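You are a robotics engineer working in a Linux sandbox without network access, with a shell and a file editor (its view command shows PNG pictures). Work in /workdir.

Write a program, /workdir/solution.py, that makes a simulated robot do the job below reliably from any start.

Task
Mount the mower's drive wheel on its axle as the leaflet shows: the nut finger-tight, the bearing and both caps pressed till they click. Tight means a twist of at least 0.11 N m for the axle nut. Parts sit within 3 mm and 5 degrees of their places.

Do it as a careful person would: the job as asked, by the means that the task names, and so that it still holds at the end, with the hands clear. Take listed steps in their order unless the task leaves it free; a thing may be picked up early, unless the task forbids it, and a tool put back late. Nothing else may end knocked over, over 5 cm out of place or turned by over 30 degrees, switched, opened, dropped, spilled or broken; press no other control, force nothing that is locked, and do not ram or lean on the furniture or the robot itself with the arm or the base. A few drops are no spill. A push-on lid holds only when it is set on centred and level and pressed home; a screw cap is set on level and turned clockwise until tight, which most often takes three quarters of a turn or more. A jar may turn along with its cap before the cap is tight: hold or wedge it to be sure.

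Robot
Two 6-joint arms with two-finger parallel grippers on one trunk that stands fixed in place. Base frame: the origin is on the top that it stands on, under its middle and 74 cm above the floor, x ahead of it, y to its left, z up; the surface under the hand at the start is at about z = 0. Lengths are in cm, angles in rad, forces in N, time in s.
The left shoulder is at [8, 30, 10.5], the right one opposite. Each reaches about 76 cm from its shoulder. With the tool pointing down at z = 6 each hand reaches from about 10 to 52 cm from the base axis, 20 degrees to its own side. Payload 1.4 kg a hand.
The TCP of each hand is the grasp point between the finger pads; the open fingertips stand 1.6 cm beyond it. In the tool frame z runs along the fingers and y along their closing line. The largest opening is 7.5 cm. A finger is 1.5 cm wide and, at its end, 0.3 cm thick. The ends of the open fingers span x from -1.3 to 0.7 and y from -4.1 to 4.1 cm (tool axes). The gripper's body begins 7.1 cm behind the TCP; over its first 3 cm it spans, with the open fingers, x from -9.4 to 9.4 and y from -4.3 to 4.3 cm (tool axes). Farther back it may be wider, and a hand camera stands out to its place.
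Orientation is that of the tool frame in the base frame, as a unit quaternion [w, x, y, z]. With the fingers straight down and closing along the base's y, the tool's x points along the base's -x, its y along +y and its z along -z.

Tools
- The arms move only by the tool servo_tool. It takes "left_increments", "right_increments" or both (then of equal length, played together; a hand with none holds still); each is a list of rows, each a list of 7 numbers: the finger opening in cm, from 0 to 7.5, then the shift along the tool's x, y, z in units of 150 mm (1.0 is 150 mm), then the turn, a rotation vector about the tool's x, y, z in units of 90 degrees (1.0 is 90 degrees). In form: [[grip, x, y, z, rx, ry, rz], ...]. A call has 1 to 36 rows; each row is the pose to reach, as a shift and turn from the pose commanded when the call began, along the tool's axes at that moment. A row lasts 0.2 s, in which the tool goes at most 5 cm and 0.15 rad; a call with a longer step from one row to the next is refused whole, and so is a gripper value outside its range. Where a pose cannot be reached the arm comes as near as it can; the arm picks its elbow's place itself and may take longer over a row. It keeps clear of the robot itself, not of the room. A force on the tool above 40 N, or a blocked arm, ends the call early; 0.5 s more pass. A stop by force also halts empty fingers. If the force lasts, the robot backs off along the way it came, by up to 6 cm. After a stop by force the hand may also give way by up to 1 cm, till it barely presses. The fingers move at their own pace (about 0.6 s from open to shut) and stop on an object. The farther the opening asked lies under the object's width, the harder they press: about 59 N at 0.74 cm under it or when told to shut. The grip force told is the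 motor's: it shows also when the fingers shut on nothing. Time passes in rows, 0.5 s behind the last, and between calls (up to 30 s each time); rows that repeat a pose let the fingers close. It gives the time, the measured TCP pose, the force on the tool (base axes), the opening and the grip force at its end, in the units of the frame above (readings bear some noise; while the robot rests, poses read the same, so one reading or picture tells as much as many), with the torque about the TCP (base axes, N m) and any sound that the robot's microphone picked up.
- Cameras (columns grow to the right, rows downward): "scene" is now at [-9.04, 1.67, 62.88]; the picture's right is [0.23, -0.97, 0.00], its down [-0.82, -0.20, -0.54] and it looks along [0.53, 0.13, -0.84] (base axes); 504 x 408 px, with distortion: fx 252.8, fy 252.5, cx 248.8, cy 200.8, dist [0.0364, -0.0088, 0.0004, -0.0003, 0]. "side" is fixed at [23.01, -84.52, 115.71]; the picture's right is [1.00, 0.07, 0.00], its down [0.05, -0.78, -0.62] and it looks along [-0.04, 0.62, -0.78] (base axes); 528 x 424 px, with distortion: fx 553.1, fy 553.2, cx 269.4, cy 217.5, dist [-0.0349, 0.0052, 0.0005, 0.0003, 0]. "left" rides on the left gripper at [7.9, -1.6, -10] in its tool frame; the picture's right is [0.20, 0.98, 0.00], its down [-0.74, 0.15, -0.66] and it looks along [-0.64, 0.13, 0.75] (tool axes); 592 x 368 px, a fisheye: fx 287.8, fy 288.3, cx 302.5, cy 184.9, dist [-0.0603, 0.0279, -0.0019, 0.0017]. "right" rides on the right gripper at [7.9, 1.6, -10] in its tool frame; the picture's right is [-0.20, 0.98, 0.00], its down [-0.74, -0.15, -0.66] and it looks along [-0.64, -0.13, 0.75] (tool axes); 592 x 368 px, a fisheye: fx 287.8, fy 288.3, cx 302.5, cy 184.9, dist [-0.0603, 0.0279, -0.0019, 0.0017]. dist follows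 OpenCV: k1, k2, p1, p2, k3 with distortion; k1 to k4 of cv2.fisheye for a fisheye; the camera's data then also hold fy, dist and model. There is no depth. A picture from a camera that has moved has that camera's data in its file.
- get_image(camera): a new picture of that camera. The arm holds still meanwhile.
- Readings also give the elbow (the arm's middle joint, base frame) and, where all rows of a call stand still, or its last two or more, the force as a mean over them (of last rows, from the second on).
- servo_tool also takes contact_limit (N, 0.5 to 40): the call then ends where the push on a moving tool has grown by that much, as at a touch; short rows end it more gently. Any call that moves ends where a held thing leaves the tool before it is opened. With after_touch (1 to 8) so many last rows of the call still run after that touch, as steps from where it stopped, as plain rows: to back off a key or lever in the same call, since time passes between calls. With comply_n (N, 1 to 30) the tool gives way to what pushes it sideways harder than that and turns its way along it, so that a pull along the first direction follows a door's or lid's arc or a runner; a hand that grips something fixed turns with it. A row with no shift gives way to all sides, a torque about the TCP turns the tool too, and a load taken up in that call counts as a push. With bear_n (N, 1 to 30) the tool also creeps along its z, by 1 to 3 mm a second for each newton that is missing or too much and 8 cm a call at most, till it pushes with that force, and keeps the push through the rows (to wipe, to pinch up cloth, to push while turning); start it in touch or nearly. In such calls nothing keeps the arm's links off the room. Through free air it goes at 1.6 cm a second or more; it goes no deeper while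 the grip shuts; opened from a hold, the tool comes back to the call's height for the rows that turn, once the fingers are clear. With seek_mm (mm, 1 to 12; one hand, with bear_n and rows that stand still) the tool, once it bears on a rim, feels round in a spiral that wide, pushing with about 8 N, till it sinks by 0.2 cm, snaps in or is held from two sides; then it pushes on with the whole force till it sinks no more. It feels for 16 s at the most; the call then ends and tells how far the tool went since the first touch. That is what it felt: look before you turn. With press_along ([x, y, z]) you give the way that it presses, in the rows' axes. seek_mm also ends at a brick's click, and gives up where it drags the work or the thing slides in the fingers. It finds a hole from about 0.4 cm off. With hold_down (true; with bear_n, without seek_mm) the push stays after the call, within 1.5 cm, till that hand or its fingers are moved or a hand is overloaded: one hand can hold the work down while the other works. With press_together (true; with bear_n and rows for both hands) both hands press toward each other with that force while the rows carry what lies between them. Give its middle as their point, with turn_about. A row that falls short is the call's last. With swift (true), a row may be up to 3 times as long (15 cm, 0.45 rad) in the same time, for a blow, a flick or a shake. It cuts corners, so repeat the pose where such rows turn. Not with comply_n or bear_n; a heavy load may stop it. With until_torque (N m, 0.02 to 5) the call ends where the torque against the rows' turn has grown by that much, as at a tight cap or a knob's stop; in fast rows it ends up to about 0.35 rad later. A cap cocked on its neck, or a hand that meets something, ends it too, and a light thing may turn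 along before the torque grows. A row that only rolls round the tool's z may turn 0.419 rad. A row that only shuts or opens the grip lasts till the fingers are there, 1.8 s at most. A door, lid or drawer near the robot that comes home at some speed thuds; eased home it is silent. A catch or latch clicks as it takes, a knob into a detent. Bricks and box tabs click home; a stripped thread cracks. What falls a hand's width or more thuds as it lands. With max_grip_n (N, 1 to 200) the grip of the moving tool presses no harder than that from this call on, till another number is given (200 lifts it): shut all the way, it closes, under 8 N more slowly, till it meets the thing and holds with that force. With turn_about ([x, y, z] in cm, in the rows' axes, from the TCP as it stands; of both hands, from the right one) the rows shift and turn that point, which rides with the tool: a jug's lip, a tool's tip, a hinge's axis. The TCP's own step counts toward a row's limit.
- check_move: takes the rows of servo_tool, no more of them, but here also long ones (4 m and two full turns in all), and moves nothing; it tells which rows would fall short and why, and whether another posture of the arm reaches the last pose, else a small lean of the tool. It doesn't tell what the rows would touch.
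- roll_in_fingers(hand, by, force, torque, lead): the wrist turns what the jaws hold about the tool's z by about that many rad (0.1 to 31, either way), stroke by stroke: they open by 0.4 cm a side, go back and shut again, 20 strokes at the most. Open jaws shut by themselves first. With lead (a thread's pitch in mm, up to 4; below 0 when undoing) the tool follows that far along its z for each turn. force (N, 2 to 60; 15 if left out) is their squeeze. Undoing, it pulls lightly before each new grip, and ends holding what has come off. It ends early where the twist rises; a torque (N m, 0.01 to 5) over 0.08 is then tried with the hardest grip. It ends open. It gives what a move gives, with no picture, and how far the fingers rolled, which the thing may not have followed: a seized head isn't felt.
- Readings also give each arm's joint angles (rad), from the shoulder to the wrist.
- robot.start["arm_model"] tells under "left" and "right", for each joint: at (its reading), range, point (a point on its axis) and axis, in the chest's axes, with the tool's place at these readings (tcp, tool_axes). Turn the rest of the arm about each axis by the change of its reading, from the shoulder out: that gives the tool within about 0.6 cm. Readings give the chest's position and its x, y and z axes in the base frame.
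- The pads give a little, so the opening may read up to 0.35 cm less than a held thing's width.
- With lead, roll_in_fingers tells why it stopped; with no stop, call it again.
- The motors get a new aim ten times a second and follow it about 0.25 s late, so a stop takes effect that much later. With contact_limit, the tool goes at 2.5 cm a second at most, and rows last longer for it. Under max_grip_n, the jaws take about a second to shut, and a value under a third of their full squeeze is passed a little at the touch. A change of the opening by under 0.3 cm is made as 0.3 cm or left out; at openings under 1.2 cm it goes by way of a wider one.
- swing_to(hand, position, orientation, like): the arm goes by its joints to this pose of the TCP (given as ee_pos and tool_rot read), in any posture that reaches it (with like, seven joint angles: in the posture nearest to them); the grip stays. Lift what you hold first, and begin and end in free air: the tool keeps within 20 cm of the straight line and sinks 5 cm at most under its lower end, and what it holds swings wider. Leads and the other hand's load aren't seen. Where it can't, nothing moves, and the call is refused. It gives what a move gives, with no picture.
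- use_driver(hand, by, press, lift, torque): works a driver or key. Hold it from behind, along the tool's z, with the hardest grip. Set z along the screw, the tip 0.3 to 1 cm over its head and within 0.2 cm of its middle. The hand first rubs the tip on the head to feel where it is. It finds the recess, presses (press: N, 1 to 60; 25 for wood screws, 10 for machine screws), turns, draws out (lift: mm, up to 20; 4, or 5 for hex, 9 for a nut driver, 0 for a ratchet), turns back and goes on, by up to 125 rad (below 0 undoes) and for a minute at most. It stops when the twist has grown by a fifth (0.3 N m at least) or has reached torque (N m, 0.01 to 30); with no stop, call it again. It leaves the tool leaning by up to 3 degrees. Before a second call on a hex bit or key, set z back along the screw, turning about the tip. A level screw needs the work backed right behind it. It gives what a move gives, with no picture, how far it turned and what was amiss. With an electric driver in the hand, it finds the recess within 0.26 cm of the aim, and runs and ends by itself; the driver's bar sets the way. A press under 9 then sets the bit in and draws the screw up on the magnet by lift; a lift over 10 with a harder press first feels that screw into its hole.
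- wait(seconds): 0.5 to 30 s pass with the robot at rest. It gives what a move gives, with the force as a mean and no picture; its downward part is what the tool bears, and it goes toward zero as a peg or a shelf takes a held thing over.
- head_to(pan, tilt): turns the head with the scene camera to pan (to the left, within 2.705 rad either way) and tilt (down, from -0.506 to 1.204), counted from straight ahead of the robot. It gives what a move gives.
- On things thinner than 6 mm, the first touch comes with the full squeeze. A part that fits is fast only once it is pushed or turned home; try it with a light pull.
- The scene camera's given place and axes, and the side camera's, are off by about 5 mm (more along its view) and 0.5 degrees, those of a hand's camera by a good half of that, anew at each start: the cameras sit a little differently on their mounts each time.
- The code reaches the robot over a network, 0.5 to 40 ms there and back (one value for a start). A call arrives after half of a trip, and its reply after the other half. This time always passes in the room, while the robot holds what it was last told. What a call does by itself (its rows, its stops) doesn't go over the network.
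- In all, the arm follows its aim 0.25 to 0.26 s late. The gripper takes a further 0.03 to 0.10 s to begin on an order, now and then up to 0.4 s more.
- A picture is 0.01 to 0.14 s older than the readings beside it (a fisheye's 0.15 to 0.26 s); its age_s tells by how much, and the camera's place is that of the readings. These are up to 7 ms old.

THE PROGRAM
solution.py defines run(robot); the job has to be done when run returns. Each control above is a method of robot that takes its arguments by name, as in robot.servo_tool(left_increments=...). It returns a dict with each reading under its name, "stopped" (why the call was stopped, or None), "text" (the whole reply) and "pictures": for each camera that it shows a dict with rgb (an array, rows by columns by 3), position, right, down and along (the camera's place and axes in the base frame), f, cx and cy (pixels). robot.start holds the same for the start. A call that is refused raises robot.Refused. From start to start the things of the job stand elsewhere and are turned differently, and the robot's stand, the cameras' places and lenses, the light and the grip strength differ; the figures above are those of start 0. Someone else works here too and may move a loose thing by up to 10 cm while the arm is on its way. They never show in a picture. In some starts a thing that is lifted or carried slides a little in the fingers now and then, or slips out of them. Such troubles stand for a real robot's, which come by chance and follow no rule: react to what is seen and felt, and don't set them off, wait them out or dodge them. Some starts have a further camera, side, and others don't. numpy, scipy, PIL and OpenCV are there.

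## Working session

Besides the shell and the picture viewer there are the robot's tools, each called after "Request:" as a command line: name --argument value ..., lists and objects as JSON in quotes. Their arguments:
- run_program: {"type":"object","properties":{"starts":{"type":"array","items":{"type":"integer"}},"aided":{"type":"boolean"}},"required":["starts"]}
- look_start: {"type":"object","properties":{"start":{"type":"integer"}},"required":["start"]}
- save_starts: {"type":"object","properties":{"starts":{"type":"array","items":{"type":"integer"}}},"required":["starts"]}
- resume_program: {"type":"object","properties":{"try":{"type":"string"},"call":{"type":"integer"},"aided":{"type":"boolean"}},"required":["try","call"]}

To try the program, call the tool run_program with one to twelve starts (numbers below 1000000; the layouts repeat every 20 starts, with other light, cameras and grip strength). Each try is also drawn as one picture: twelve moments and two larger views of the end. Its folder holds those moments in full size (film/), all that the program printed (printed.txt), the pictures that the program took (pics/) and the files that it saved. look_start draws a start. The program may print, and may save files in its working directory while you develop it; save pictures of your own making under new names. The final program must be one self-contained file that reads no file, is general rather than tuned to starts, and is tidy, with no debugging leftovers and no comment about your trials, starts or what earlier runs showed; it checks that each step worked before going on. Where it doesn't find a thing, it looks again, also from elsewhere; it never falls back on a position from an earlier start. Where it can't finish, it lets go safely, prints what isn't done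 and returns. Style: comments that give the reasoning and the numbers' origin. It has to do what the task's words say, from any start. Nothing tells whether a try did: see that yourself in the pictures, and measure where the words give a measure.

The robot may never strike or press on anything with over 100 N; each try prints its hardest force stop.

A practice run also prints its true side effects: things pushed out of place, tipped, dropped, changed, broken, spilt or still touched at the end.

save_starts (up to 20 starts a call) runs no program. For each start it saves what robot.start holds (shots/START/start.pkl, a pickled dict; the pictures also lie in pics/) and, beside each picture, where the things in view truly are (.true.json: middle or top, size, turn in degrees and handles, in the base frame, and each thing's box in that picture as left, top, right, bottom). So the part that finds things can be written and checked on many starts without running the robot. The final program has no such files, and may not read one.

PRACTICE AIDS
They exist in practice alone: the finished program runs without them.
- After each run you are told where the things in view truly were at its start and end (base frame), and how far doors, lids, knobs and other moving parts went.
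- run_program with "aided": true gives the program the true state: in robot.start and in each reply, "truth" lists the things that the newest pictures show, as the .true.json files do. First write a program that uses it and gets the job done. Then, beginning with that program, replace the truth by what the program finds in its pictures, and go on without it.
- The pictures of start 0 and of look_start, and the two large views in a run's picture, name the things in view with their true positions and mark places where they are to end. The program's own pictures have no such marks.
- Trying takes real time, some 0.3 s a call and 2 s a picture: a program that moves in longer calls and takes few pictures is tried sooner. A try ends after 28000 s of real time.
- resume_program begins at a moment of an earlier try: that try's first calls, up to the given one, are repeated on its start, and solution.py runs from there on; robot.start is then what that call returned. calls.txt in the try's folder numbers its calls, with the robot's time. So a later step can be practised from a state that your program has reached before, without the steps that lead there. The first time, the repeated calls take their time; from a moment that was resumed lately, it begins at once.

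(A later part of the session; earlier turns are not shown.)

```bash
cd /workdir; cat src/g_job.py
```

```text
# ---------------------------------------------------------------- the job

ATTEMPTS = 9                         # for each part
BLOCKED = 400                        # the price (see strain) of a grip that reaches 2 cm into the mapped things
PITCH, NUT_TURNS = .15, 6            # the nut runs free for six turns, then stops hard
TIGHT = .33                          # N m as read: three times what is asked, as up to 0.1 of it is the wrist's friction


def cheapest(options, price):
    return options[np.unravel_index(price.argmin(), price.shape)]


def ranked(options, price, count=30):
    """The cheapest few that can be done at all, as (price, option)."""
    order = zip(*np.unravel_index(np.argsort(price, axis=None)[:count], price.shape))
    return [(price[i], options[i]) for i in order if np.isfinite(price[i])]


def strain(arm, poses, rises, heights, points):
    """A price for working at these tool poses and the given heights above them: joints near their ends, little room."""
    q, room = arm.reach(np.stack([raised(poses, rise) for rise in rises]))
    price = np.where(room.min(0) > .02, 1 / (room.min(0).clip(0) + .05) + 1.5 * np.abs(q[0, ..., 5]), np.inf)
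    can = np.isfinite(price)
    for margin, weight in ((0, 100), (.25, 100), (1., 12), (2.5, 1.5)):
        price[can] += weight * overlap(swollen(heights, margin), poses[can], points)
    return price


class Job(Bench):
    def __init__(self, robot):
        super().__init__(robot)
        self.nut_turns = NUT_TURNS       # those still to go
        self.ready = False               # whether the held part is gripped so that it can be mounted
        self.failed = []                 # tool poses of grips that did not work
        self.tries = 0                   # how often the present part has been set on
        self.done = set()

    def seat_strain(self, part, tools):
        return strain(self.main, tools, (0, AXLE_TOP + 1 - part.seat), self.heights(self.main, part), hand_points(part.opening - 1))

    # ---- fetching a part

    def grasps(self, arm, part, ahead=False):
        """The ways to grip a part (by lean and by turn) with the price of picking it up so."""
        leans = rad([0, 8, 16, 24, 32, 40, 48, -12, -24])[:, None]
        yaws = np.pi / 2 + np.arange(0, 2 * np.pi - .01, np.pi / 3 if part is NUT else np.pi / 12)      # the nut by its flats
        grasps = part.slant @ grasp_pose(part.tips, yaws, leans)
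        points = np.r_[hand_points(part.opening), np.linspace(TIP * UP, MOUNTS[arm.side][:3, 3], 12)]      # with the line of sight
        tools = self.places[part].pose @ grasps
        price = strain(arm, tools, (0, part.height - part.tips + 3), self.heights(arm, part, ahead), points)
        for tool in self.failed:
            price += 40 * (norm(twist(inv(tool) @ tools) * np.repeat([1, 5], 3), axis=-1) < 2.5)
        if part.tumbled:                 # gripped across its axis; from a tilt of 35 degrees each part drops upright
            price += 2.5 * (np.degrees(part.tilts(inv(grasps)).min(-1)) - 35).clip(0)
            price += 200 * (np.abs(grasps[..., :3, 1] @ part.lie[:3, 2]) - .15).clip(0)
        if part is SHIELD:               # its side hole is to show, not to lie behind the fingers or in their shadow
            price += 10 * ramp(np.abs(wrap(yaws)), rad(100), rad(60))
        return grasps, price + np.degrees(np.abs(leans)) / 3

    def leeway(self, part, at):
        """How much more room than the hand needs will be left at a place once shield and wheel overhang the board."""
        needs = {SHIELD: 0, WHEEL: SHIELD.radius, GEAR: SHIELD.radius + 3, PINION_CAP: SHIELD.radius + 3}
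        return norm(at - self.base.at[:2], axis=-1) - part.radius - needs.get(part.upright, WHEEL.radius + 5)

    def spare_places(self, arm, part):
        """Free patches of bench where the main arm can work with its fingers straight down, with their prices."""
        spots = lattice(42, 3)[:, :2] + self.main.foot
        distance = norm(spots - self.main.foot, axis=1)
        free = np.uint8(self.heights(arm, part) == 0) & cv2.dilate(np.uint8(self.bare), np.ones((3, 3))).repeat(2, 0).repeat(2, 1)
        room = CELL * cv2.distanceTransform(free, cv2.DIST_L2, 5)[cells(spots)] - part.radius
        good = (distance > 19) & (distance < 41) & (spots[:, 0] > 6 + part.radius) & (room > 1.2) & (self.leeway(part, spots) > 1)
        price = np.abs(distance - 27) / 2 + 1.5 * (6 - room).clip(0) + norm(spots - self.base.at[:2], axis=1) / 5
        if arm is self.main:             # the middle of the bench is kept free for handing over
            price += 5 * (np.abs(spots[:, 1]) < 14)
        else:
            good &= norm(spots - arm.foot, axis=1) < 48
        best = np.flatnonzero(good)[np.argsort(price[good])[:40]]
        return frame(np.c_[spots, 0 * distance][best]), price[best]

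    def options(self, part, arms, direct):
        """Ways to take a part, the best first: (price, grasp, arm, whether the grasp is fit for mounting).

        `direct` demands such a grasp or rules it out (None: as it suits)."""
        later = []
        if self.main in arms and direct is not False:
            grasps, price = self.grasps(self.main, part)
            placing = self.seat_strain(part, self.seat(part) @ grasps)
            placing -= np.nan_to_num(placing[:3].min(), posinf=0)
            # Only the shield must go on at one turn; the nut is turned with the fingers straight down.
            price = price + (placing if part is SHIELD else placing.min(1, keepdims=True))
            price[1 if part is NUT else 3:] = np.inf
            for option in ranked(grasps, price):
                if option[0] < 25:
                    yield *option, self.main, True
                else:
                    later.append((*option, self.main, True))
        for arm in [] if direct else arms:
            grasps, price = self.grasps(arm, part)
            spots, comfort = self.spare_places(arm, part)
            putting = strain(arm, spots[:, None, None] @ grasps[:, ::2], (0, 3), self.heights(arm, part), hand_points(part.opening))
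            price = price + (putting.min(2) + comfort[:, None]).min(0, initial=np.inf)[:, None]
            later += [(*option, arm, False) for option in ranked(grasps, price)]
        yield from sorted(later, key=lambda option: option[0])

    def choose(self, part, arms, direct):
        for price, grasp, arm, ready in self.options(part, [arm for arm in arms if arm.views], direct):
            if price > BLOCKED and part is not part.upright:     # an upright part may itself be on the map still
                break
            self.use(arm)
            if arm.allowed(self.places[part].pose @ grasp):
                self.log('choose', part.name, round(price), arm.side, ready, 'lean', round(np.degrees(np.arccos(-grasp[2, 2].clip(-1, 1)))))  # DBG
                return arm, grasp, ready
        self.misses[part.upright].append(self.places.pop(part).at[:2])
        raise Trouble(f'the {part.name} lies out of reach')

    def take(self, part, direct=None):
        """Picks a part up with the hand that suits."""
        self.retrieve(part, direct)
        if self.main.load:
            return
        arm, grasp, _ = self.choose(part, self.arms, direct)
        arm.grip = part.opening
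        rises = part.clearance + 2.3 + np.arange(7)
        views = raised(self.places[part].pose @ grasp, rises)
        price = strain(arm, views, [0], self.heights(arm, part), hand_points(arm.grip)) + 15 * rises
        travel(arm, cheapest(views, price), self.heights(arm))
        if not self.sight(arm, arm.look(), part):
            cam = self.look_down(arm, self.places[part].at, 15)          # from there the fingers hide nothing of it
            if not (cam and self.sight(arm, cam, part)):
                raise Trouble(f'the turn of the {part.name} is not to be made out')
        _, grasp, self.ready = self.choose(part, [arm], direct)
        self.pick(arm, part, grasp)

    def retrieve(self, part, direct):
        """Finds a part. One that has fallen is looked at from three sides, and laid on the bench until it stands upright there."""
        for _ in range(5):               # from upside down it may take two turns
            if part not in self.dropped:
                return self.find(part)
            if part in self.places:
                self.dropped[part] = self.places.pop(part).pose[:3, 3]
            self.places = {known: place for known, place in self.places.items() if known is known.upright}
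            at = self.dropped[part]
            arm = min((arm for arm in self.arms if arm.views), key=lambda arm: norm(at[:2] - arm.foot))
            if WHEEL in self.places and norm(self.places[WHEEL].at[:2] - at[:2]) < WHEEL.radius + 5:
                if cam := self.look_down(arm, self.places[WHEEL].at, 15):        # it may lie in the wheel, where room is tight
                    self.sight(arm, cam, WHEEL)
            cams = [cam for yaw in rad([70, -70, 0]) if (cam := self.look_down(arm, at, 12 if part in TUMBLING else 15, yaw))]
            fits = cams and self.make_out_near(cams, part, at)
            if not fits:                 # it has rolled off, so its colour has to tell where
                self.misses[part].append(at[:2])
                for cam in cams:
                    self.search(cam)
                self.find(part)
                continue
            for cam, fit in zip(cams, fits): self.show(cam, f'lying {part.name} {fit.merit:.0f}', fit)  # DBG
            pose = max(fits, key=lambda fit: fit.merit).pose
            self.dropped[part] = pose[:3, 3]
            if pose[2, 2] > np.cos(rad(30 if part in TUMBLING else 4)) and pose[2, 3] < .8:
                self.places[part] = Place(*pose[:2, 3])
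                del self.dropped[part]
                return
            # The wheel finds little room on the bench, so it goes straight to the axle if it can.
            self.right(arm, cams, Fallen(part, pose), direct if part is WHEEL else False)
            if self.ready:
                return
        raise Trouble(f'the {part.name} does not stand upright yet')

    def right(self, arm, cams, fallen, direct):
        """Picks a fallen part up and, unless it can be mounted so, lays it down as near to upright as one grip allows."""
        self.places[fallen] = fallen.rests
        for cam in cams:
            self.refine(arm, arm.placed(cam), fallen)
        arm, grasp, self.ready = self.choose(fallen, self.arms, direct)
        self.pick(arm, fallen, grasp)
        if not self.ready:
            self.put_down(arm)

    def fetch(self, part):
        """Gets a part into the main hand, if need be by way of a spare place."""
        self.take(part)
        if not self.ready:
            self.put_down(self.busy)
            self.use(self.main)
            self.take(part, True)

    def make_room(self, part):
        """Lays a part farther off if it would be shut in where it lies."""
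        if self.busy and self.busy.load:
            self.put_down(self.busy)
        self.retrieve(part, False)
        now, then = (min(self.grasps(arm, part, ahead)[1].min() for arm in self.arms) for ahead in (False, True))
        if self.leeway(part, self.places[part].at[:2]) < 0 or then > now + 15:
            self.take(part, False)
            self.put_down(self.busy)

    def pick(self, arm, part, grasp):
        place, arm.grip = self.places[part], part.opening
        self.failed.append(place.pose @ grasp)
        travel(arm, raised(place.pose @ grasp, part.clearance + 1), self.heights(arm))
        arm.settle(raised(place.pose @ grasp, part.clearance), .2, 2)
        self.refine(arm, arm.look(), part)
        arm.settle(place.pose @ grasp, .1)
        arm.fingers(0, max_grip_n=200)
        arm.load, arm.hold = part, inv(arm.pose) @ self.places.pop(part).pose
        self.see_load(arm, arm.look(), .2)
        self.failed.clear()
        for seen in self.sightings.values():
            seen[:] = [s for s in seen if norm(s[1] - place.at[:2]) > part.radius + 1]
        self.sightings[part.upright].clear()
        self.bare |= norm(GRID[..., :2] - place.at[:2], axis=-1) < part.radius + 1
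        arm.lift(3)
        self.see_load(arm, arm.look())
        if part is not part.upright:
            arm.load, arm.hold = part.righted(arm.hold)

    def let_go(self, arm, rise):
        arm.fingers(arm.read('opening') + 1.3, max_grip_n=200)
        arm.load = None
        arm.lift(rise)

    def put_down(self, arm):
        """Lays the held part on a spare place."""
        part, heights = arm.load, self.heights(arm)
        spots, price = self.spare_places(arm, part)
        targets = spun(spots[:, None], rad(np.arange(0, 360, 20)))
        room = np.maximum(heights, self.heights(arm, part, True))        # it is to be within reach later, too
        drag = flat(-(1.2 + part.radius) * part.tumbled, 0)
        ends = np.stack([targets, targets @ drag]) @ inv(arm.hold)
        price = price[:, None] + strain(arm, ends, (0, 3), room, hand_points(part.opening)).max(0)
        if part is SHIELD:               # turned about as it will be mounted
            price += 2 * np.abs(wrap(yaw_of(targets) - self.base.at[2]))
        target = next((T for _, T in ranked(targets, price) if arm.allowed(T @ inv(arm.hold))), None)
        if target is None:
            raise Trouble(f'there is no room to put the {part.name} down')
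        travel(arm, raised(target @ inv(arm.hold), 2.5), heights)
        self.see_load(arm, arm.look())
        self.lower(arm, target, [1.3, .6], True)
        if part.tumbled:                 # let go on its edge, it would fall back; drawn along in a loose grip, it rolls upright
            self.lower(arm, target, [.2])
            arm.fingers(0, max_grip_n=3)
            self.lower(arm, target, [-.6])
            self.lower(arm, target @ drag, [-.8])
        else:
            self.lower(arm, target, [-.3])
        pose = arm.pose @ arm.hold
        self.places[part.upright] = Place(*pose[:2, 3], yaw_of(pose))
        self.let_go(arm, part.height - part.tips + 2.5)

    # ---- setting a part on

    def lower(self, arm, seat, heights, steer=False):
        """Takes the held part down through these heights over a seat; gives the height that it got to."""
        for height in heights:
            goal = seat @ frame(height * UP) @ inv(arm.hold)
            arm.line(goal, .5, rest=1)
            self.log(f'  lower {height:.2f} at', np.round(twist(inv(seat) @ arm.pose @ arm.hold) * [1, 1, 1, 57.3, 57.3, 57.3], 2), 'F', arm.read('force'))  # DBG
            if self.height(arm, seat) > height + 1:      # it has met something; each cm more would add 15 N
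                break
            if steer:
                arm.steer(arm.reach(goal)[0], .6)
        return self.height(arm, seat)

    def height(self, arm, seat):
        return (inv(seat) @ arm.pose @ arm.hold)[2, 3]

    def hover(self, part):
        """Brings the held part over its seat, just clear of where it enters; gives that seat as the hand sees it."""
        arm, turn = self.main, 0.
        if part is not SHIELD:
            turns = rad(np.arange(0, 360, 10))
            tools = spun(self.seat(part), turns) @ inv(arm.hold)
            price = self.seat_strain(part, tools)
            if part is NUT:              # with the wrist wound back for a long first stroke
                price -= 4 * arm.roll(tools).clip(None, 1.8)
            turn = cheapest(turns, price)
        over = max(part.entry + 2.2, AXLE_TOP + 1 - part.seat if part in (WHEEL, HUB_CAP) else 0)
        travel(arm, raised(spun(self.seat(part), turn), over) @ inv(arm.hold), self.heights(arm))
        # Going down in short steps keeps the joints' friction one-sided, so that it can be steered out.
        for gaps in ([1.7, 1.25, .9], [.6, .35]):
            cam = arm.look()
            self.see_load(arm, cam)
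            self.see_assembly(cam)
            seat = spun(self.seat(part), turn)
            self.lower(arm, seat, part.entry + np.array(gaps), True)
        return seat

    def slide_on(self, seat, entry, step):
        """Takes the held part past the height where it enters; gives the seat as it then proved to be.

        The wrist is too soft to drag a part that sits on the rim, so it is lifted and tried a step aside."""
        arm = self.main
        for i, aside in enumerate(seat @ frame(np.r_[[0 * UP], ring(step, 0, 6)[[0, 3, 1, 4, 2, 5]]])):
            if i:
                self.lower(arm, aside, entry + np.array([.8, .55, .3]), True)
            if self.lower(arm, aside, [entry - .1, max(entry - 1.1, -.5)]) < entry - .5:
                return aside
        raise Trouble(f'the {arm.load.name} does not slide on')

    def wiggle(self, seat, aim, enough):
        """Lowers the held part; while it stays over `enough`, it is turned to and fro for hole or teeth to match."""
        arm = self.main
        for turn in rad([0, 3, 8, 8]):
            if turn:
                poses = spun(raised(seat, max(aim, self.height(arm, seat) - 1.2)), turn * np.array([1, 0, -1, 0]))
                arm.follow(arm.reach(poses @ inv(arm.hold))[0], .2, .02, rest=1)
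                self.log(f'  wiggle {turn:.2f} at', np.round(twist(inv(seat) @ arm.pose @ arm.hold) * [1, 1, 1, 57.3, 57.3, 57.3], 2), 'F', arm.read('force'))  # DBG
            height = self.lower(arm, seat, np.arange(aim, max(self.height(arm, seat) - .5, aim + .1), 1.3)[::-1])
            if height < enough:
                return
        raise Trouble(f'the {arm.load.name} stops {height:.1f} cm over its seat')

    def press(self):
        """Presses ever harder (the fits take 5 to 25 N) and tells whether it clicked."""
        arm = self.main
        for force in (10, 16, 22, 28, 34):
            if self.clicked:
                break
            arm.bear(force)
            self.log('  press', force, np.round(twist(arm.pose), 2), 'F', arm.read('force'), arm.read('torque'), 'clicks', int(self.clicked))  # DBG
        arm.bear(1)
        return self.clicked

    def set_on(self, part):
        """Puts the held part on its seat and lets go; the caps are pressed home in the same grip."""
        self.clicked &= part not in PUSH_FITS
        arm, seat = self.main, self.hover(part)
        if part.entry > .5 and part is not NUT:
            seat = self.slide_on(seat, part.entry, .33)
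        else:                            # these enter too little to tell it by their height
            self.lower(arm, seat, part.entry + np.array([0, -.4, -.9]))
        if part is NUT:
            return self.start_nut(seat)
        if part in (SHIELD, WHEEL):      # under the thread their holes have only 0.05 cm of play
            seat = self.slide_on(seat, part.entry - THREAD, .17)
        if part is SHIELD:               # its side hole has to pass over the shaft
            shaft = SHAFT_TOP - part.seat
            self.lower(arm, seat, shaft + np.array([1.5, .5, .2]), True)
            self.wiggle(seat, shaft - 1.1, shaft - .5)
        # The bearing is let go 0.6 cm early, where the fingertips meet the hub; it drops the rest.
        rest = .6 if part is BEARING else 0
        self.wiggle(seat, rest - .6, rest + .5)
        if part in (PINION_CAP, HUB_CAP) and not self.press() and self.tries < 3:
            raise Trouble(f'the {part.name} does not click')
        self.let_go(arm, max(AXLE_TOP - part.seat, part.height) - part.tips - rest + 1.5)

    def inspect(self, part):
        """Looks at the assembly from over the axle; gives the part's pose if it is on its seat, else None."""
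        arm = self.main
        self.dropped.setdefault(part, self.seat(part)[:3, 3])
        cam = self.look_down(arm, self.base.at, 13.5)
        if cam is None:
            raise Trouble('there is no room for the hand over the axle')
        self.mounted.add(part)
        self.see_assembly(cam, part)
        pose = self.seat(part)
        if part in (BEARING, NUT):       # these may still stand up to 1 cm high
            pose = scan(arm.placed(cam), pose, part.edges(cam.eye(pose)), np.outer(np.arange(0, 1.1, .04), UP))[1]
        fit = locate(arm.placed(cam), part, pose, .25, np.arange(0, part.repeat + .01, rad(5)) if part is not SHIELD else [0], give=.1)
        self.show(cam, 'seated ' + part.name, fit)  # DBG
        self.log('  seated', np.round(twist(inv(self.seat(part)) @ fit.pose) * [1, 1, 1, 57.3, 57.3, 57.3], 2))  # DBG
        if fit.share > SEATED:
            del self.dropped[part]
            return fit.pose
        self.mounted.remove(part)

    def press_top(self, part):
        """Presses a seated part home with the fingertips, which for the bearing stand astride the axle."""
        arm, seat = self.main, self.seat(part)
        grasps = grasp_pose(part.height, rad(np.arange(0, 360, 10)))
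        arm.hold = inv(cheapest(grasps, self.seat_strain(part, seat @ grasps)))
        arm.grip = 1.9 if part is BEARING else 0.
        travel(arm, raised(seat, 3) @ inv(arm.hold), self.heights(arm))
        self.lower(arm, seat, [2.3, 1.8, 1.3, .9], True)
        self.lower(arm, seat, [.3, -.6])
        clicked = self.press()
        arm.lift(3)
        if not clicked:
            raise Trouble(f'the {part.name} does not click')

    # ---- the nut

    def stroke(self, nut, start, end, pace=.12, **options):
        """Turns the hand about the nut's axis, clockwise from above for growing angles."""
        arm = self.main
        q, room = arm.reach(spun(nut, -np.linspace(start, end, 13)) @ inv(arm.hold))
        if room.min() < 0:
            raise Trouble('the wrist cannot turn so far')
        arm.follow(q, turn=pace, rest=1, **options)
        self.log(f'  stroke {np.degrees(start):.0f} {np.degrees(end):.0f}', np.round(twist(inv(nut) @ arm.pose @ arm.hold) * [1, 1, 1, 57.3, 57.3, 57.3], 2), arm.read('force'), arm.read('torque'), arm.read('opening'), 'j5', np.round(arm.angles[5], 2), np.round((arm.aim - arm.angles)[5] * 1e3))  # DBG

    def start_nut(self, seat):
        """Gives the nut half a turn under a light push, and lets go once a light pull shows that it has caught."""
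        arm = self.main
        nut = raised(seat, self.height(arm, seat))
        self.stroke(raised(nut, -.5), 0, np.pi)
        nut = spun(nut, -np.pi)
        if self.lower(arm, nut, [1.2]) > .45:
            raise Trouble('the axle nut has not caught its thread')
        self.lower(arm, nut, [0])
        self.let_go(arm, 2.5)
        self.nut_turns = NUT_TURNS - .5

    def tighten(self, seen):
        """Runs the nut down in strokes of a third of a turn, then draws it up by its torque."""
        arm, sweep, angle = self.main, rad(120), 0.
        arm.hold = inv(grasp_pose(NUT.tips, np.pi / 2))
        flats = spun(self.seat(NUT), yaw_of(inv(self.seat(NUT)) @ seen) + rad(np.arange(0, 360, 60)))
        seat = cheapest(flats, np.abs(arm.roll(flats @ inv(arm.hold)) - sweep / 2))
        nut = raised(seat, PITCH * max(self.nut_turns, 0))
        arm.grip = 3.3
        travel(arm, raised(nut, 2.5) @ inv(arm.hold), self.heights(arm))
        self.lower(arm, nut, [1.5, .7, 0], True)
        for _ in range(5 * NUT_TURNS):
            arm.fingers(0)
            if abs(arm.read('opening') - NUT.width) > .4:
                raise Trouble('the axle nut is not between the fingers')
            try:                         # the arm halts 0.25 s late, so the last turns go slowly
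                self.stroke(raised(nut, -.15), angle, sweep, .12 if self.nut_turns > 1.9 else .03, until_torque=.15)
            except Trouble:
                if self.draw_up():
                    return self.let_go(arm, 3)
                angle = min(-yaw_of(inv(nut) @ arm.pose @ arm.hold), sweep)
                continue
            self.nut_turns, angle = self.nut_turns - 1 / 3, 0.
            nut = raised(seat, PITCH * max(self.nut_turns, 0))
            arm.fingers(3.3)
            self.stroke(nut, sweep, 0)
            arm.steer(arm.reach(nut @ inv(arm.hold))[0], .4)
        raise Trouble('the axle nut does not come tight')

    def draw_up(self):
        """Turns the gripped nut on in small steps, each worth 0.1 N m on a tight nut; tells whether it got tight."""
        arm = self.main
        here, arm.lag = arm.pose, np.zeros(6)
        for angle in np.arange(2, 16) * .012:
            arm.follow([arm.reach(spun(here, angle))[0]], rest=3)
            self.log('  draw', round(angle, 3), arm.read('torque'), arm.read('opening'), np.round((arm.aim - arm.angles)[5] * 1e3))  # DBG
            if arm.read('torque')[2] > TIGHT and abs(arm.read('opening') - NUT.width) < .4:
                arm.follow([arm.angles], rest=1)
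                return True
        return False

    # ---- the steps in their order

    def recover(self):
        """Gets the working hand free after a mishap, keeping a part only if it is well gripped."""
        arm = self.busy
        if arm is None:
            return
        arm.follow([arm.angles - arm.lag], rest=1)
        if not arm.holds:
            if arm.load:
                self.dropped[arm.load.upright] = (arm.pose @ arm.hold)[:3, 3]
            arm.load = None
            arm.fingers(max(arm.read('opening') + 1.3, 3))
        self.ready &= arm.load in PARTS
        pose = arm.pose
        lowest = (pose @ arm.hold)[2, 3] if arm.load else pose[2, 3] - TIP
        at_axle = self.base and norm(pose[:2, 3] - self.base.at[:2]) < 7
        arm.lift(np.clip((AXLE_TOP + 1 if at_axle or not arm.load else 4) - lowest, .5, 8))

    def persist(self, step, *arguments):
        """Repeats a step until it works. Each attempt begins from how things stand after the last."""
        self.tries = 0
        for attempt in range(ATTEMPTS):
            try:
                if attempt:
                    self.recover()
                return step(*arguments)
            except Trouble as trouble:
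                print('Trouble:', trouble)
                self.log('TROUBLE', *[part.name for part in arguments], trouble)  # DBG
        raise Trouble(f'{ATTEMPTS} attempts at one step have failed')

    def mount(self, part):
        """One step of the leaflet."""
        if self.busy and self.busy.load and not self.ready:
            self.put_down(self.busy)
        may_be_on = (self.tries or part in self.mounted) and not self.main.load and part not in self.places
        pose = self.inspect(part) if may_be_on else None
        if pose is None:
            if not self.main.load:
                self.fetch(part)
            if part is WHEEL and not self.clicked:       # a wheel that falls on the shield can lever the pinion cap loose
                self.done.discard(PINION_CAP)
                self.put_down(self.main)
                self.persist(self.mount, PINION_CAP)
                self.fetch(part)
            self.tries += 1
            self.ready = self.tries % 2 == 1             # after two tries in one grip it is gripped anew
            self.set_on(part)
            pose = self.inspect(part)
        if pose is None:
            raise Trouble(f'the {part.name} is not on its seat')
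        if part is NUT:
            self.tighten(pose)
        elif part in PUSH_FITS and not self.clicked:
            self.press_top(part)
        self.done.add(part)

    def withdraw(self):
        """Leaves the hands empty and clear of the work."""
        self.recover()
        if self.busy and self.busy.load:
            self.put_down(self.busy)
        if self.busy:
            self.park(self.busy)


def run(robot):
    job = Job(robot)
    try:
        job.persist(job.survey)
        job.save('surveyed')  # DBG
        for part in (WHEEL, GEAR, PINION_CAP, BEARING, NUT, HUB_CAP):        # the wheel is tall enough to be in a hand's way
            job.persist(job.make_room, part)
        for part in PARTS:
            job.save('before_' + part.name.replace(' ', '_'))  # DBG
            job.persist(job.mount, part)
    except Exception as trouble:         # whatever it is, the hands are still to let go and get clear
        print('Stopped:', trouble)
        job.log(__import__('traceback').format_exc())  # DBG
    try:
        job.withdraw()
    except Trouble as trouble:
        print('The hands could not be put away:', trouble)
    left = [part.name for part in PARTS if part not in job.done]
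    print('Not mounted: ' + ', '.join(left) if left else 'The drive wheel is mounted.')
```

```bash
cd /workdir; cat src/c_arm.py src/d_room.py
```

```text
# ---------------------------------------------------------------- an arm

DOWN = frame(turn=(0, np.pi, 0))     # fingers down, the hand camera on the robot's side
JOINTS = [0, 1, 3, 4, 5, 6]          # the third of the seven readings is no joint
ROW_UNITS = np.array([15.] * 3 + [np.pi / 2] * 3)
MOUNTS = {'left': frame((7.84, -1.635, -10.09), (-.5987, -.487, 1.3041)),
          'right': frame((7.84, 1.635, -10.09), (-.5139, -.632, 1.6901))}
GAINS = np.array([8000.] * 3 + [1000.] * 3)      # N cm for each rad that a joint trails its command
# How the real arm differs from its readings, as its camera measures it: six joint offsets, the sag of
# shoulder and wrist, the place (as the head camera has it) and tilt of its foot, the camera's seat on its mount.
ERROR_MEAN = np.r_[[0.] * 6, rad([.44, .78]), [0.] * 3, rad([0, -.9, 0]), [0.] * 6]
ERROR_SPREAD = np.r_[[rad(2.5)] * 6, rad([.2, .25]), 1.5, 1., .15, rad([.3, .3, .01]), .25, .2, .33, [rad(.3)] * 3]
SAG, FOOT, MOUNT = slice(6, 8), slice(8, 14), slice(14, 20)
# What that model leaves unexplained in one picture.
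VIEW_SPREAD = np.r_[[.04] * 3, [rad(.12)] * 3]


class Place:
    """Where a thing rests: x, y, yaw, and a z that takes up the arm's error there. `spread` is the trust in the first guess."""

    def __init__(self, x, y, yaw=0., z=0., spread=(1., 1., .2, .15)):
        self.guess, self.spread = np.array([x, y, yaw, z], float), np.array(spread)
        self.at = self.guess.copy()

    @property
    def pose(self):
        return flat(*self.at)


class Arm:
    """Moves by true poses: what the camera has seen corrects what the motors read."""

    def __init__(self, job, side, start):
        self.job, self.side = job, side
        model, chest = start['arm_model'][side], np.array(start['chest position'])
        self.rest, self.range = np.array(model['at'])[JOINTS], np.array(model['range'])[JOINTS]
        self.range[2, 0] = .35                       # the elbow is straight at 0.24, where the arm cannot be steered
        self.points, self.axes = np.array(model['point'])[JOINTS] + chest, np.array(model['axis'])[JOINTS]
        self.axes /= norm(self.axes, axis=1, keepdims=True)
        self.screws = np.zeros((6, 4, 4))
        self.screws[:, :3, :3] = np.cross(np.eye(3), self.axes[:, None])
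        self.screws[:, :3, 3] = np.cross(self.points, self.axes)
        self.tool = frame(chest + model['tcp'], Rotation.from_matrix(np.transpose(model['tool_axes'])).as_rotvec())
        self.foot = self.points[0, :2]
        self.error, self.views = ERROR_MEAN.copy(), []
        self.grip = 7.5
        self.load, self.hold = None, None            # the part in the fingers and its pose in the tool frame
        self.aim = self.angles                       # joint angles of the commanded pose
        self.lag = np.zeros(6)                       # how far the command must lead for the joints to arrive

    # ---- readings

    def read(self, key):
        return self.job.reply[f'{self.side}_{key}']

    @property
    def reading(self):
        return frame(self.read('ee_pos'), Rotation.from_quat(np.roll(self.read('tool_rot'), -1)).as_rotvec())

    @property
    def angles(self):
        """Joint angles that fit the tool's place, which is read more finely than the joints."""
        return self.inverse(self.reading, np.array(self.read('joint angles'))[JOINTS], 3)[0]

    @property
    def pose(self):
        return self.true_pose(self.angles)

    @property
    def holds(self):
        """Whether the opening fits the part in the fingers; the pads give by up to 0.35 cm. A tumbled part may be caught any way."""
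        opening = self.read('opening')
        return self.load is not None and (opening > .5 if self.load.tumbled else -.45 < opening - self.load.width < .15)

    # ---- kinematics

    def links(self, q):
        a = (q - self.rest)[..., None, None]
        T = np.eye(4) + np.sin(a) * self.screws + (1 - np.cos(a)) * (self.screws @ self.screws)
        for i in range(1, 6):
            T[..., i, :, :] = T[..., i - 1, :, :] @ T[..., i, :, :]
        return T

    def forward(self, q):
        return self.links(q)[..., 5, :, :] @ self.tool

    def slope(self, links):
        """How the tool shifts and turns with each joint."""
        axes = (links[..., :3, :3] @ self.axes[..., None])[..., 0]
        points = put(links, self.points[:, None])[..., 0, :]
        return np.concatenate([np.cross(axes, (links[..., 5:, :, :] @ self.tool)[..., :3, 3] - points), axes], -1)

    def inverse(self, T, q, rounds=20):
        """Damped Newton steps; gives the angles and by how many cm they miss the pose."""
        q = np.broadcast_to(q, T.shape[:-2] + (6,)).copy()
        for _ in range(rounds):
            links = self.links(q)
            now = links[..., 5, :, :] @ self.tool
            miss = np.concatenate([T[..., :3, 3] - now[..., :3, 3], 20 * twist(T @ inv(now))[..., 3:]], -1)
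            if np.abs(miss).max(initial=0) < 1e-3:
                break
            slope = self.slope(links) * np.repeat([1, 20], 3)
            step = np.linalg.solve(slope @ slope.swapaxes(-1, -2) + .3 * np.eye(6), slope @ miss[..., None])[..., 0]
            q += step / np.maximum(1, np.abs(step).max(-1, keepdims=True) / .4)
            q[..., 2] = q[..., 2].clip(.1, 2.75)     # keep the elbow up and bent
        return q, norm(miss, axis=-1)

    def offsets(self, q, error):
        offsets = np.broadcast_to(error[:6], q.shape).copy()
        offsets[..., [1, 3]] += error[SAG] * np.sin(np.cumsum(q[..., 1:4], -1)[..., ::2])      # by each link's slant
        return offsets

    def true_pose(self, q, error=None):
        error = self.error if error is None else error
        foot = flat(*self.foot)
        return foot @ nudge(error[FOOT]) @ inv(foot) @ self.forward(q + self.offsets(q, error))

    def reach(self, T):
        """Angles that bring the real tool to these poses, and the room (rad) left to the joints' ends."""
        foot = flat(*self.foot)
        T = foot @ inv(nudge(self.error[FOOT])) @ inv(foot) @ T
        wrist = put(T, np.array([[-4.4, 0, -16.5]]))[..., 0, :]          # where the last two axes cross
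        bearing = self.bearing(wrist)
        q = np.broadcast_to([0, .6, 1.5, .9, np.pi / 2, 0], T.shape[:-2] + (6,)).copy()
        q[..., 0] = bearing * self.axes[0, 2]
        q[..., 5] = wrap(yaw_of(T @ DOWN) - bearing) * np.sign(self.axes[5, 2])
        q, miss = self.inverse(T, q)
        q = q - self.offsets(q - self.error[:6], self.error)
        room = np.minimum(q - self.range[:, 0], self.range[:, 1] - q).min(-1)
        return q, np.where(miss < .02, room, -1.)

    def roll(self, T):
        """The last joint's angle at these poses, counterclockwise from above."""
        return self.reach(T)[0][..., 5] * np.sign(self.axes[5, 2])

    def allowed(self, T):
        """Whether the guard that keeps the arm off the rest of the robot lets the tool come down to a pose."""
        over, there = self.reach(raised(T, np.array([5., -.3])))[0]
        rows = self.rows(np.r_[np.linspace(self.aim, over, 7)[1:], [there]])
        return 'would meet' not in self.job.call('check_move', **rows)['text']

    def bodies(self, margin=0.):
        """Convex bodies that hold the arm as it stands: foot, upper arm, forearm, wrist and hand."""
        q = self.angles
        joints = put(self.links(q + self.offsets(q, self.error)), self.points[:, None])[:, 0]
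        ball = np.concatenate([ring(np.cos(a), np.sin(a), 10) for a in rad([-75, -40, 0, 40, 75])])
        ends = [(joints[0] - 4 * UP, 4.8), (joints[1], 4.5), (.45 * joints[1] + .55 * joints[2], 3.4), (joints[2], 6.2),
                (joints[3], 4.), (joints[5], 4.5)]
        limbs = [np.r_[a + (r + margin) * ball, b + (s + margin) * ball] for (a, r), (b, s) in zip(ends, ends[1:])]
        return limbs + [put(self.pose, body) for body in finger_bodies(self.grip, margin) + [PALM, WRIST]]

    def bearing(self, points):
        return np.arctan2(points[..., 1] - self.foot[1], points[..., 0] - self.foot[0])

    # ---- pictures and calibration

    def look(self):
        """A picture from the hand, placed as truly as is known, with the gripper masked out."""
        cam = Camera(self.job.call('get_image', camera=self.side)['pictures'][self.side])
        cam.angles = self.inverse(cam.pose @ inv(MOUNTS[self.side]), self.angles, 3)[0]
        cam.opening = self.read('opening')
        self.job.record(self, cam)  # DBG
        return self.placed(cam)

    def camera_pose(self, q):
        return self.true_pose(q) @ MOUNTS[self.side] @ nudge(self.error[MOUNT])

    def placed(self, cam):
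        cam.tool = self.true_pose(cam.angles)
        cam.pose = self.camera_pose(cam.angles)
        cam.hidden[:] = 0
        cam.hide(put(cam.tool, body) for body in finger_bodies(cam.opening, .1) + [PALM])
        return cam

    def learn(self, cam, fit, place):
        """Keeps what a fit says about a thing's pose before the camera (place None: the fingers)."""
        u, s, vt = np.linalg.svd(fit.slope, full_matrices=False)
        slope, miss = s[:, None] * vt, u.T @ fit.miss
        soften = inv(np.linalg.cholesky(np.eye(6) + slope @ np.diag(VIEW_SPREAD ** 2) @ slope.T))
        self.views.append((cam.angles, place, inv(fit.pose) @ cam.pose, soften @ slope, soften @ miss))
        del self.views[12:-24]                       # the first, spread-out views and the newest ones stay

    def calibrate(self):
        """The arm's errors and the things' places that best explain all its pictures."""
        angles, owners, seen, slopes, misses = zip(*self.views)
        angles, seen, slopes, misses = map(np.array, (angles, seen, slopes, misses))
        places = list(dict.fromkeys(p for p in owners if p))
        index = np.array([places.index(p) if p else 0 for p in owners])
        fingers = np.array([p is None for p in owners])[:, None, None]
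        n = len(ERROR_MEAN)
        guess = np.concatenate([ERROR_MEAN] + [p.guess for p in places])
        spread = np.concatenate([ERROR_SPREAD] + [p.spread for p in places])

        def residuals(x):
            tools = self.true_pose(angles, x[:n])
            at = x[n:].reshape(-1, 4)
            things = np.where(fingers, tools, frame(at[:, [0, 1, 3]], at[:, [2]] * UP)[index])
            off = twist(seen @ inv(tools @ MOUNTS[self.side] @ nudge(x[MOUNT])) @ things)
            return np.r_[((slopes @ off[..., None])[..., 0] + misses).ravel(), (x - guess) / spread]

        start = np.concatenate([self.error] + [p.at for p in places])
        result = least_squares(residuals, start, x_scale=spread, loss='soft_l1', f_scale=2.5, max_nfev=12)
        self.error = result.x[:n]
        for place, at in zip(places, result.x[n:].reshape(-1, 4)):
            place.at = at
        self.job.log('calibrate', self.side, np.round(norm(result.fun[:6 * len(angles)].reshape(-1, 6), axis=1), 1)[-12:], 'dq', np.round(np.degrees(self.error[:8]), 2), 'foot', np.round(self.error[8:11], 2), np.round(np.degrees(self.error[11:13]), 2), 'mount', np.round(self.error[14:17], 2), 'last', np.round(places[index[-1]].at, 3))  # DBG

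    # ---- motion

    def rows(self, path):
        steps = twist(inv(self.forward(self.aim)) @ self.forward(path)) / ROW_UNITS
        return {self.side + '_increments': np.c_[np.full(len(path), self.grip), steps].tolist()}

    def send(self, path, rest=0, **options):
        """Commands a list of joint angles, one row each."""
        path = np.clip(np.r_[path, [path[-1]] * rest] if rest else path, self.range[:, 0] + .005, self.range[:, 1] - .005)
        for first in range(0, len(path), 22):        # 22 rows turn by less than half a circle
            piece = path[first:first + 22]
            reply = self.job.call('servo_tool', **self.rows(piece), **options)
            self.aim = piece[-1]
            if reply['stopped']:
                self.aim = self.angles
                raise Trouble(f"the {self.side} arm was stopped: {reply['stopped']}")
            short = reply.get(f'{self.side} hand out of reach, approached as far as the arm can', '')
            if 'would meet' in short or str(len(piece)) in re.findall(r'\d+', short.partition('(')[0]):
                # The robot would count on from a pose that it does not tell, so it is sent to where it is.
                self.aim = self.angles
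                self.job.call('swing_to', hand=self.side, position=self.read('ee_pos'), orientation=self.read('tool_rot'),
                              like=self.read('joint angles'))
                raise Trouble(f'the {self.side} arm fell short: {short}')

    def follow(self, corners, speed=3., turn=.12, rest=0, **options):
        """Runs through these joint angles at up to `speed` cm and `turn` rad a row, easing in and out."""
        corners = np.r_[[self.aim], np.reshape(corners, (-1, 6)) + self.lag]
        path = np.concatenate([np.linspace(a, b, 12, endpoint=False) for a, b in zip(corners, corners[1:])] + [corners[-1:]])
        poses = self.forward(path)
        steps = twist(inv(poses[:-1]) @ poses[1:])
        rows = np.maximum(norm(steps[:, :3], axis=1) / speed, norm(steps[:, 3:], axis=1) / turn)
        length = np.r_[0, np.cumsum(rows + 1e-9)]
        count = int(np.ceil(length[-1])) + (2 if length[-1] > 1 else 0)
        pace = np.minimum(1, np.minimum(np.arange(count) + 1, count - np.arange(count)) * .4)
        when = np.cumsum(pace) / pace.sum() * length[-1]
        self.send(np.stack([np.interp(when, length, column) for column in path.T], 1), rest, **options)

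    def line(self, goal, speed=1.5, rest=0, **options):
        """A straight move of the tool."""
        start = self.wanted
        way = twist(inv(start) @ goal)
        count = 1 + int(norm(way[:3]) + 10 * norm(way[3:]))
        q, room = self.reach(start @ nudge(np.linspace(0, way, count + 1)[1:]))
        if room.min() < -.03:
            raise Trouble(f'the {self.side} arm cannot reach {goal[:3, 3].round(1)}')
        self.follow(q, speed, rest=rest, **options)

    def settle(self, goal, tolerance, tries=5):
        """Comes to rest exactly at a pose.

        Friction leaves each joint up to 0.015 rad short, so the command is led on by what is
        still missing, until the tool is within `tolerance` sideways."""
        q = self.reach(goal)[0]
        self.line(goal, .7, rest=1)
        for _ in range(tries):
            miss = twist(inv(self.pose) @ goal)
            if norm((goal[:3, :3] @ miss[:3]) * [1, 1, .6]) < tolerance and norm(miss[3:]) < rad(1):
                break
            self.steer(q, .8)
            self.follow([q], rest=1)
        self.job.log('  settled', _, np.round(twist(inv(self.pose) @ goal) * [1, 1, 1, 57.3, 57.3, 57.3], 2), 'lag', np.round(self.lag * 1e3, 1))  # DBG
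        if norm((self.pose - goal)[:3, 3]) > 4.5 * tolerance:
            raise Trouble(f'something keeps the {self.side} hand from {goal[:3, 3].round(1)}')

    def steer(self, q, share):
        self.lag = self.lag + (share * (q - self.angles)).clip(-.025, .025)

    def bear(self, force):
        """Presses straight down on what the tool touches.

        The wrist is far softer than the shoulder, so a command that merely lies lower would also
        tip the tool and push it sideways. Here each joint is led by its own share of the torque."""
        q = self.angles
        self.lag = -force * self.slope(self.links(q))[:, 2] / GAINS
        self.follow([q], .6, rest=2)

    @property
    def wanted(self):
        """The pose that the arm was last sent to."""
        return self.true_pose(self.aim - self.lag)

    def lift(self, rise):
        """Up from where the tool really is; at the end of its reach the arm is drawn in as well."""
        pose, self.lag = self.pose, np.zeros(6)
        inward = -flat(0, 0, self.bearing(pose[:3, 3]))[:3, 0]
        goals = frame(rise * (UP + np.outer([0, .3, .6, 1, 2], inward))) @ pose
        self.line(goals[(self.reach(goals)[1] > -.02).argmax()], 1., rest=2)

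    def fingers(self, opening, **options):
        self.grip = float(np.clip(opening, 0, 7.5))
        self.send(np.array([self.aim] * 3), **options)


# ---------------------------------------------------------------- room to move

CELL = .25
MAP_CORNER, MAP_SHAPE = np.array([-30., -95.]), (480, 760)


def cells(points):
    i, j = np.moveaxis(((points[..., :2] - MAP_CORNER) / CELL).round().astype(int), -1, 0)
    return i.clip(0, MAP_SHAPE[0] - 1), j.clip(0, MAP_SHAPE[1] - 1)


def relief(bodies):
    """The height map of convex bodies."""
    heights = np.zeros(MAP_SHAPE, np.float32)
    for points in sorted(bodies, key=lambda points: points[:, 2].max()):
        outline = cv2.convexHull(np.transpose(cells(points)[::-1]).astype(np.int32))
        cv2.fillConvexPoly(heights, outline, float(points[:, 2].max()))
    return heights


def swollen(heights, margin):
    """The same things, wider and higher by a margin; the bare bench stays as it is."""
    size = 2 * int(round(margin / CELL)) + 1
    wide = cv2.dilate(heights, cv2.getStructuringElement(cv2.MORPH_ELLIPSE, (size, size)))
    return np.where(wide > 0, wide + margin, 0)


def overlap(heights, poses, points):
    """How deep (cm) the points reach into the height map, for each pose."""
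    P = put(poses, points)
    return (heights[cells(P)] - P[..., 2]).max(-1).clip(0, 8)


def hand_points(opening, load=None, hold=None):
    bodies = finger_bodies(opening) + [PALM, WRIST]
    if load:
        bodies += [put(hold, ring(r * share, z0, 6 + int(4 * r))) for r, z0, _ in load.shape for share in (.5, .75, 1)]
    return np.concatenate(bodies)


def grasp_pose(tips, yaw, lean=0.):
    """The tool in a part's frame: fingertips astride its axis at this height, tipped about the closing line."""
    yaw, lean = np.broadcast_arrays(yaw, lean)
    tips = frame(np.multiply.outer(tips + .65 * np.abs(np.sin(lean)), UP), np.multiply.outer(yaw, UP))
    return tips @ frame(turn=np.multiply.outer(lean, [0, -1, 0])) @ DOWN @ frame(-TIP * UP)


def leaned(T, bearing, lean):
    """The tool tipped so that its fingers point away from the arm's foot."""
    axis = np.stack([np.sin(bearing), -np.cos(bearing), 0 * bearing], -1)
    T = np.broadcast_to(T, np.shape(lean) + (4, 4))
    return frame(T[..., :3, 3], axis * np.asarray(lean)[..., None]) @ frame(-T[..., :3, 3]) @ T


def travel(arm, goal, heights):
    """To a pose in free air, by the route that best keeps clear: up, drawn in, round, out and down."""
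    first, (last, room) = arm.aim - arm.lag, arm.reach(goal)
    if room < 0:
        raise Trouble(f'the {arm.side} arm cannot reach {goal[:3, 3].round(1)}')
    levels, radii, leans = np.meshgrid([0, 8, 12, 15.5, 19, 24], [99, 42, 34, 27, 21], rad([0, 8, 16, 25, 40, 55]), indexing='ij')
    vias = []
    for end in (arm.true_pose(first), goal):
        way = end[:2, 3] - arm.foot
        shift = np.concatenate([np.minimum(radii / norm(way) - 1, 0)[..., None] * way, (levels - end[2, 3]).clip(0)[..., None]], -1)
        q, room = arm.reach(leaned(frame(shift) @ end, arm.bearing(end[:3, 3]), leans))
        least = (room > .03).argmax(-1)[..., None]               # the least lean that reaches it
        vias.append(np.take_along_axis(q, least[..., None], -2)[(room > .03).any(-1), 0])
    points = hand_points(arm.grip, arm.load, arm.hold)
    maps = [(swollen(heights, margin), weight) for margin, weight in ((.25, 60), (1.5, 8), (3., .7))]

    def cost(a, b, count):
        poses = arm.true_pose(np.linspace(*np.broadcast_arrays(a, b), count))
        length = norm(np.diff(poses[..., :3, 3], axis=0), axis=-1).sum(0) + 4 * norm(a - b, axis=-1)
        low = (1.5 - put(poses, points)[..., 2].min(-1)).clip(0)
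        return length * (1 + (20 * low + sum(w * overlap(m, poses, points) for m, w in maps)).mean(0))

    out, back = cost(first, vias[0], 10), cost(vias[1], last, 10)
    routes = [(cost(first, last, 40), [last])]
    for i in np.argsort(out)[:14]:
        across = out[i] + cost(vias[0][i], vias[1], 20) + back
        routes.append((across.min(), [vias[0][i], vias[1][across.argmin()], last]))
    price, route = min(routes, key=lambda r: r[0])
    arm.job.log('  travel', arm.side, round(price), [np.round(arm.true_pose(q)[:3, 3], 1).tolist() for q in route])  # DBG
    arm.lag = np.zeros(6)
    arm.follow(route, 2.5 if arm.load else 3.5, rest=2)
    if norm((arm.pose - goal)[:3, 3]) > 4:
        arm.aim = arm.angles
        raise Trouble(f'the {arm.side} arm fell short of {goal[:3, 3].round(1)}')
```

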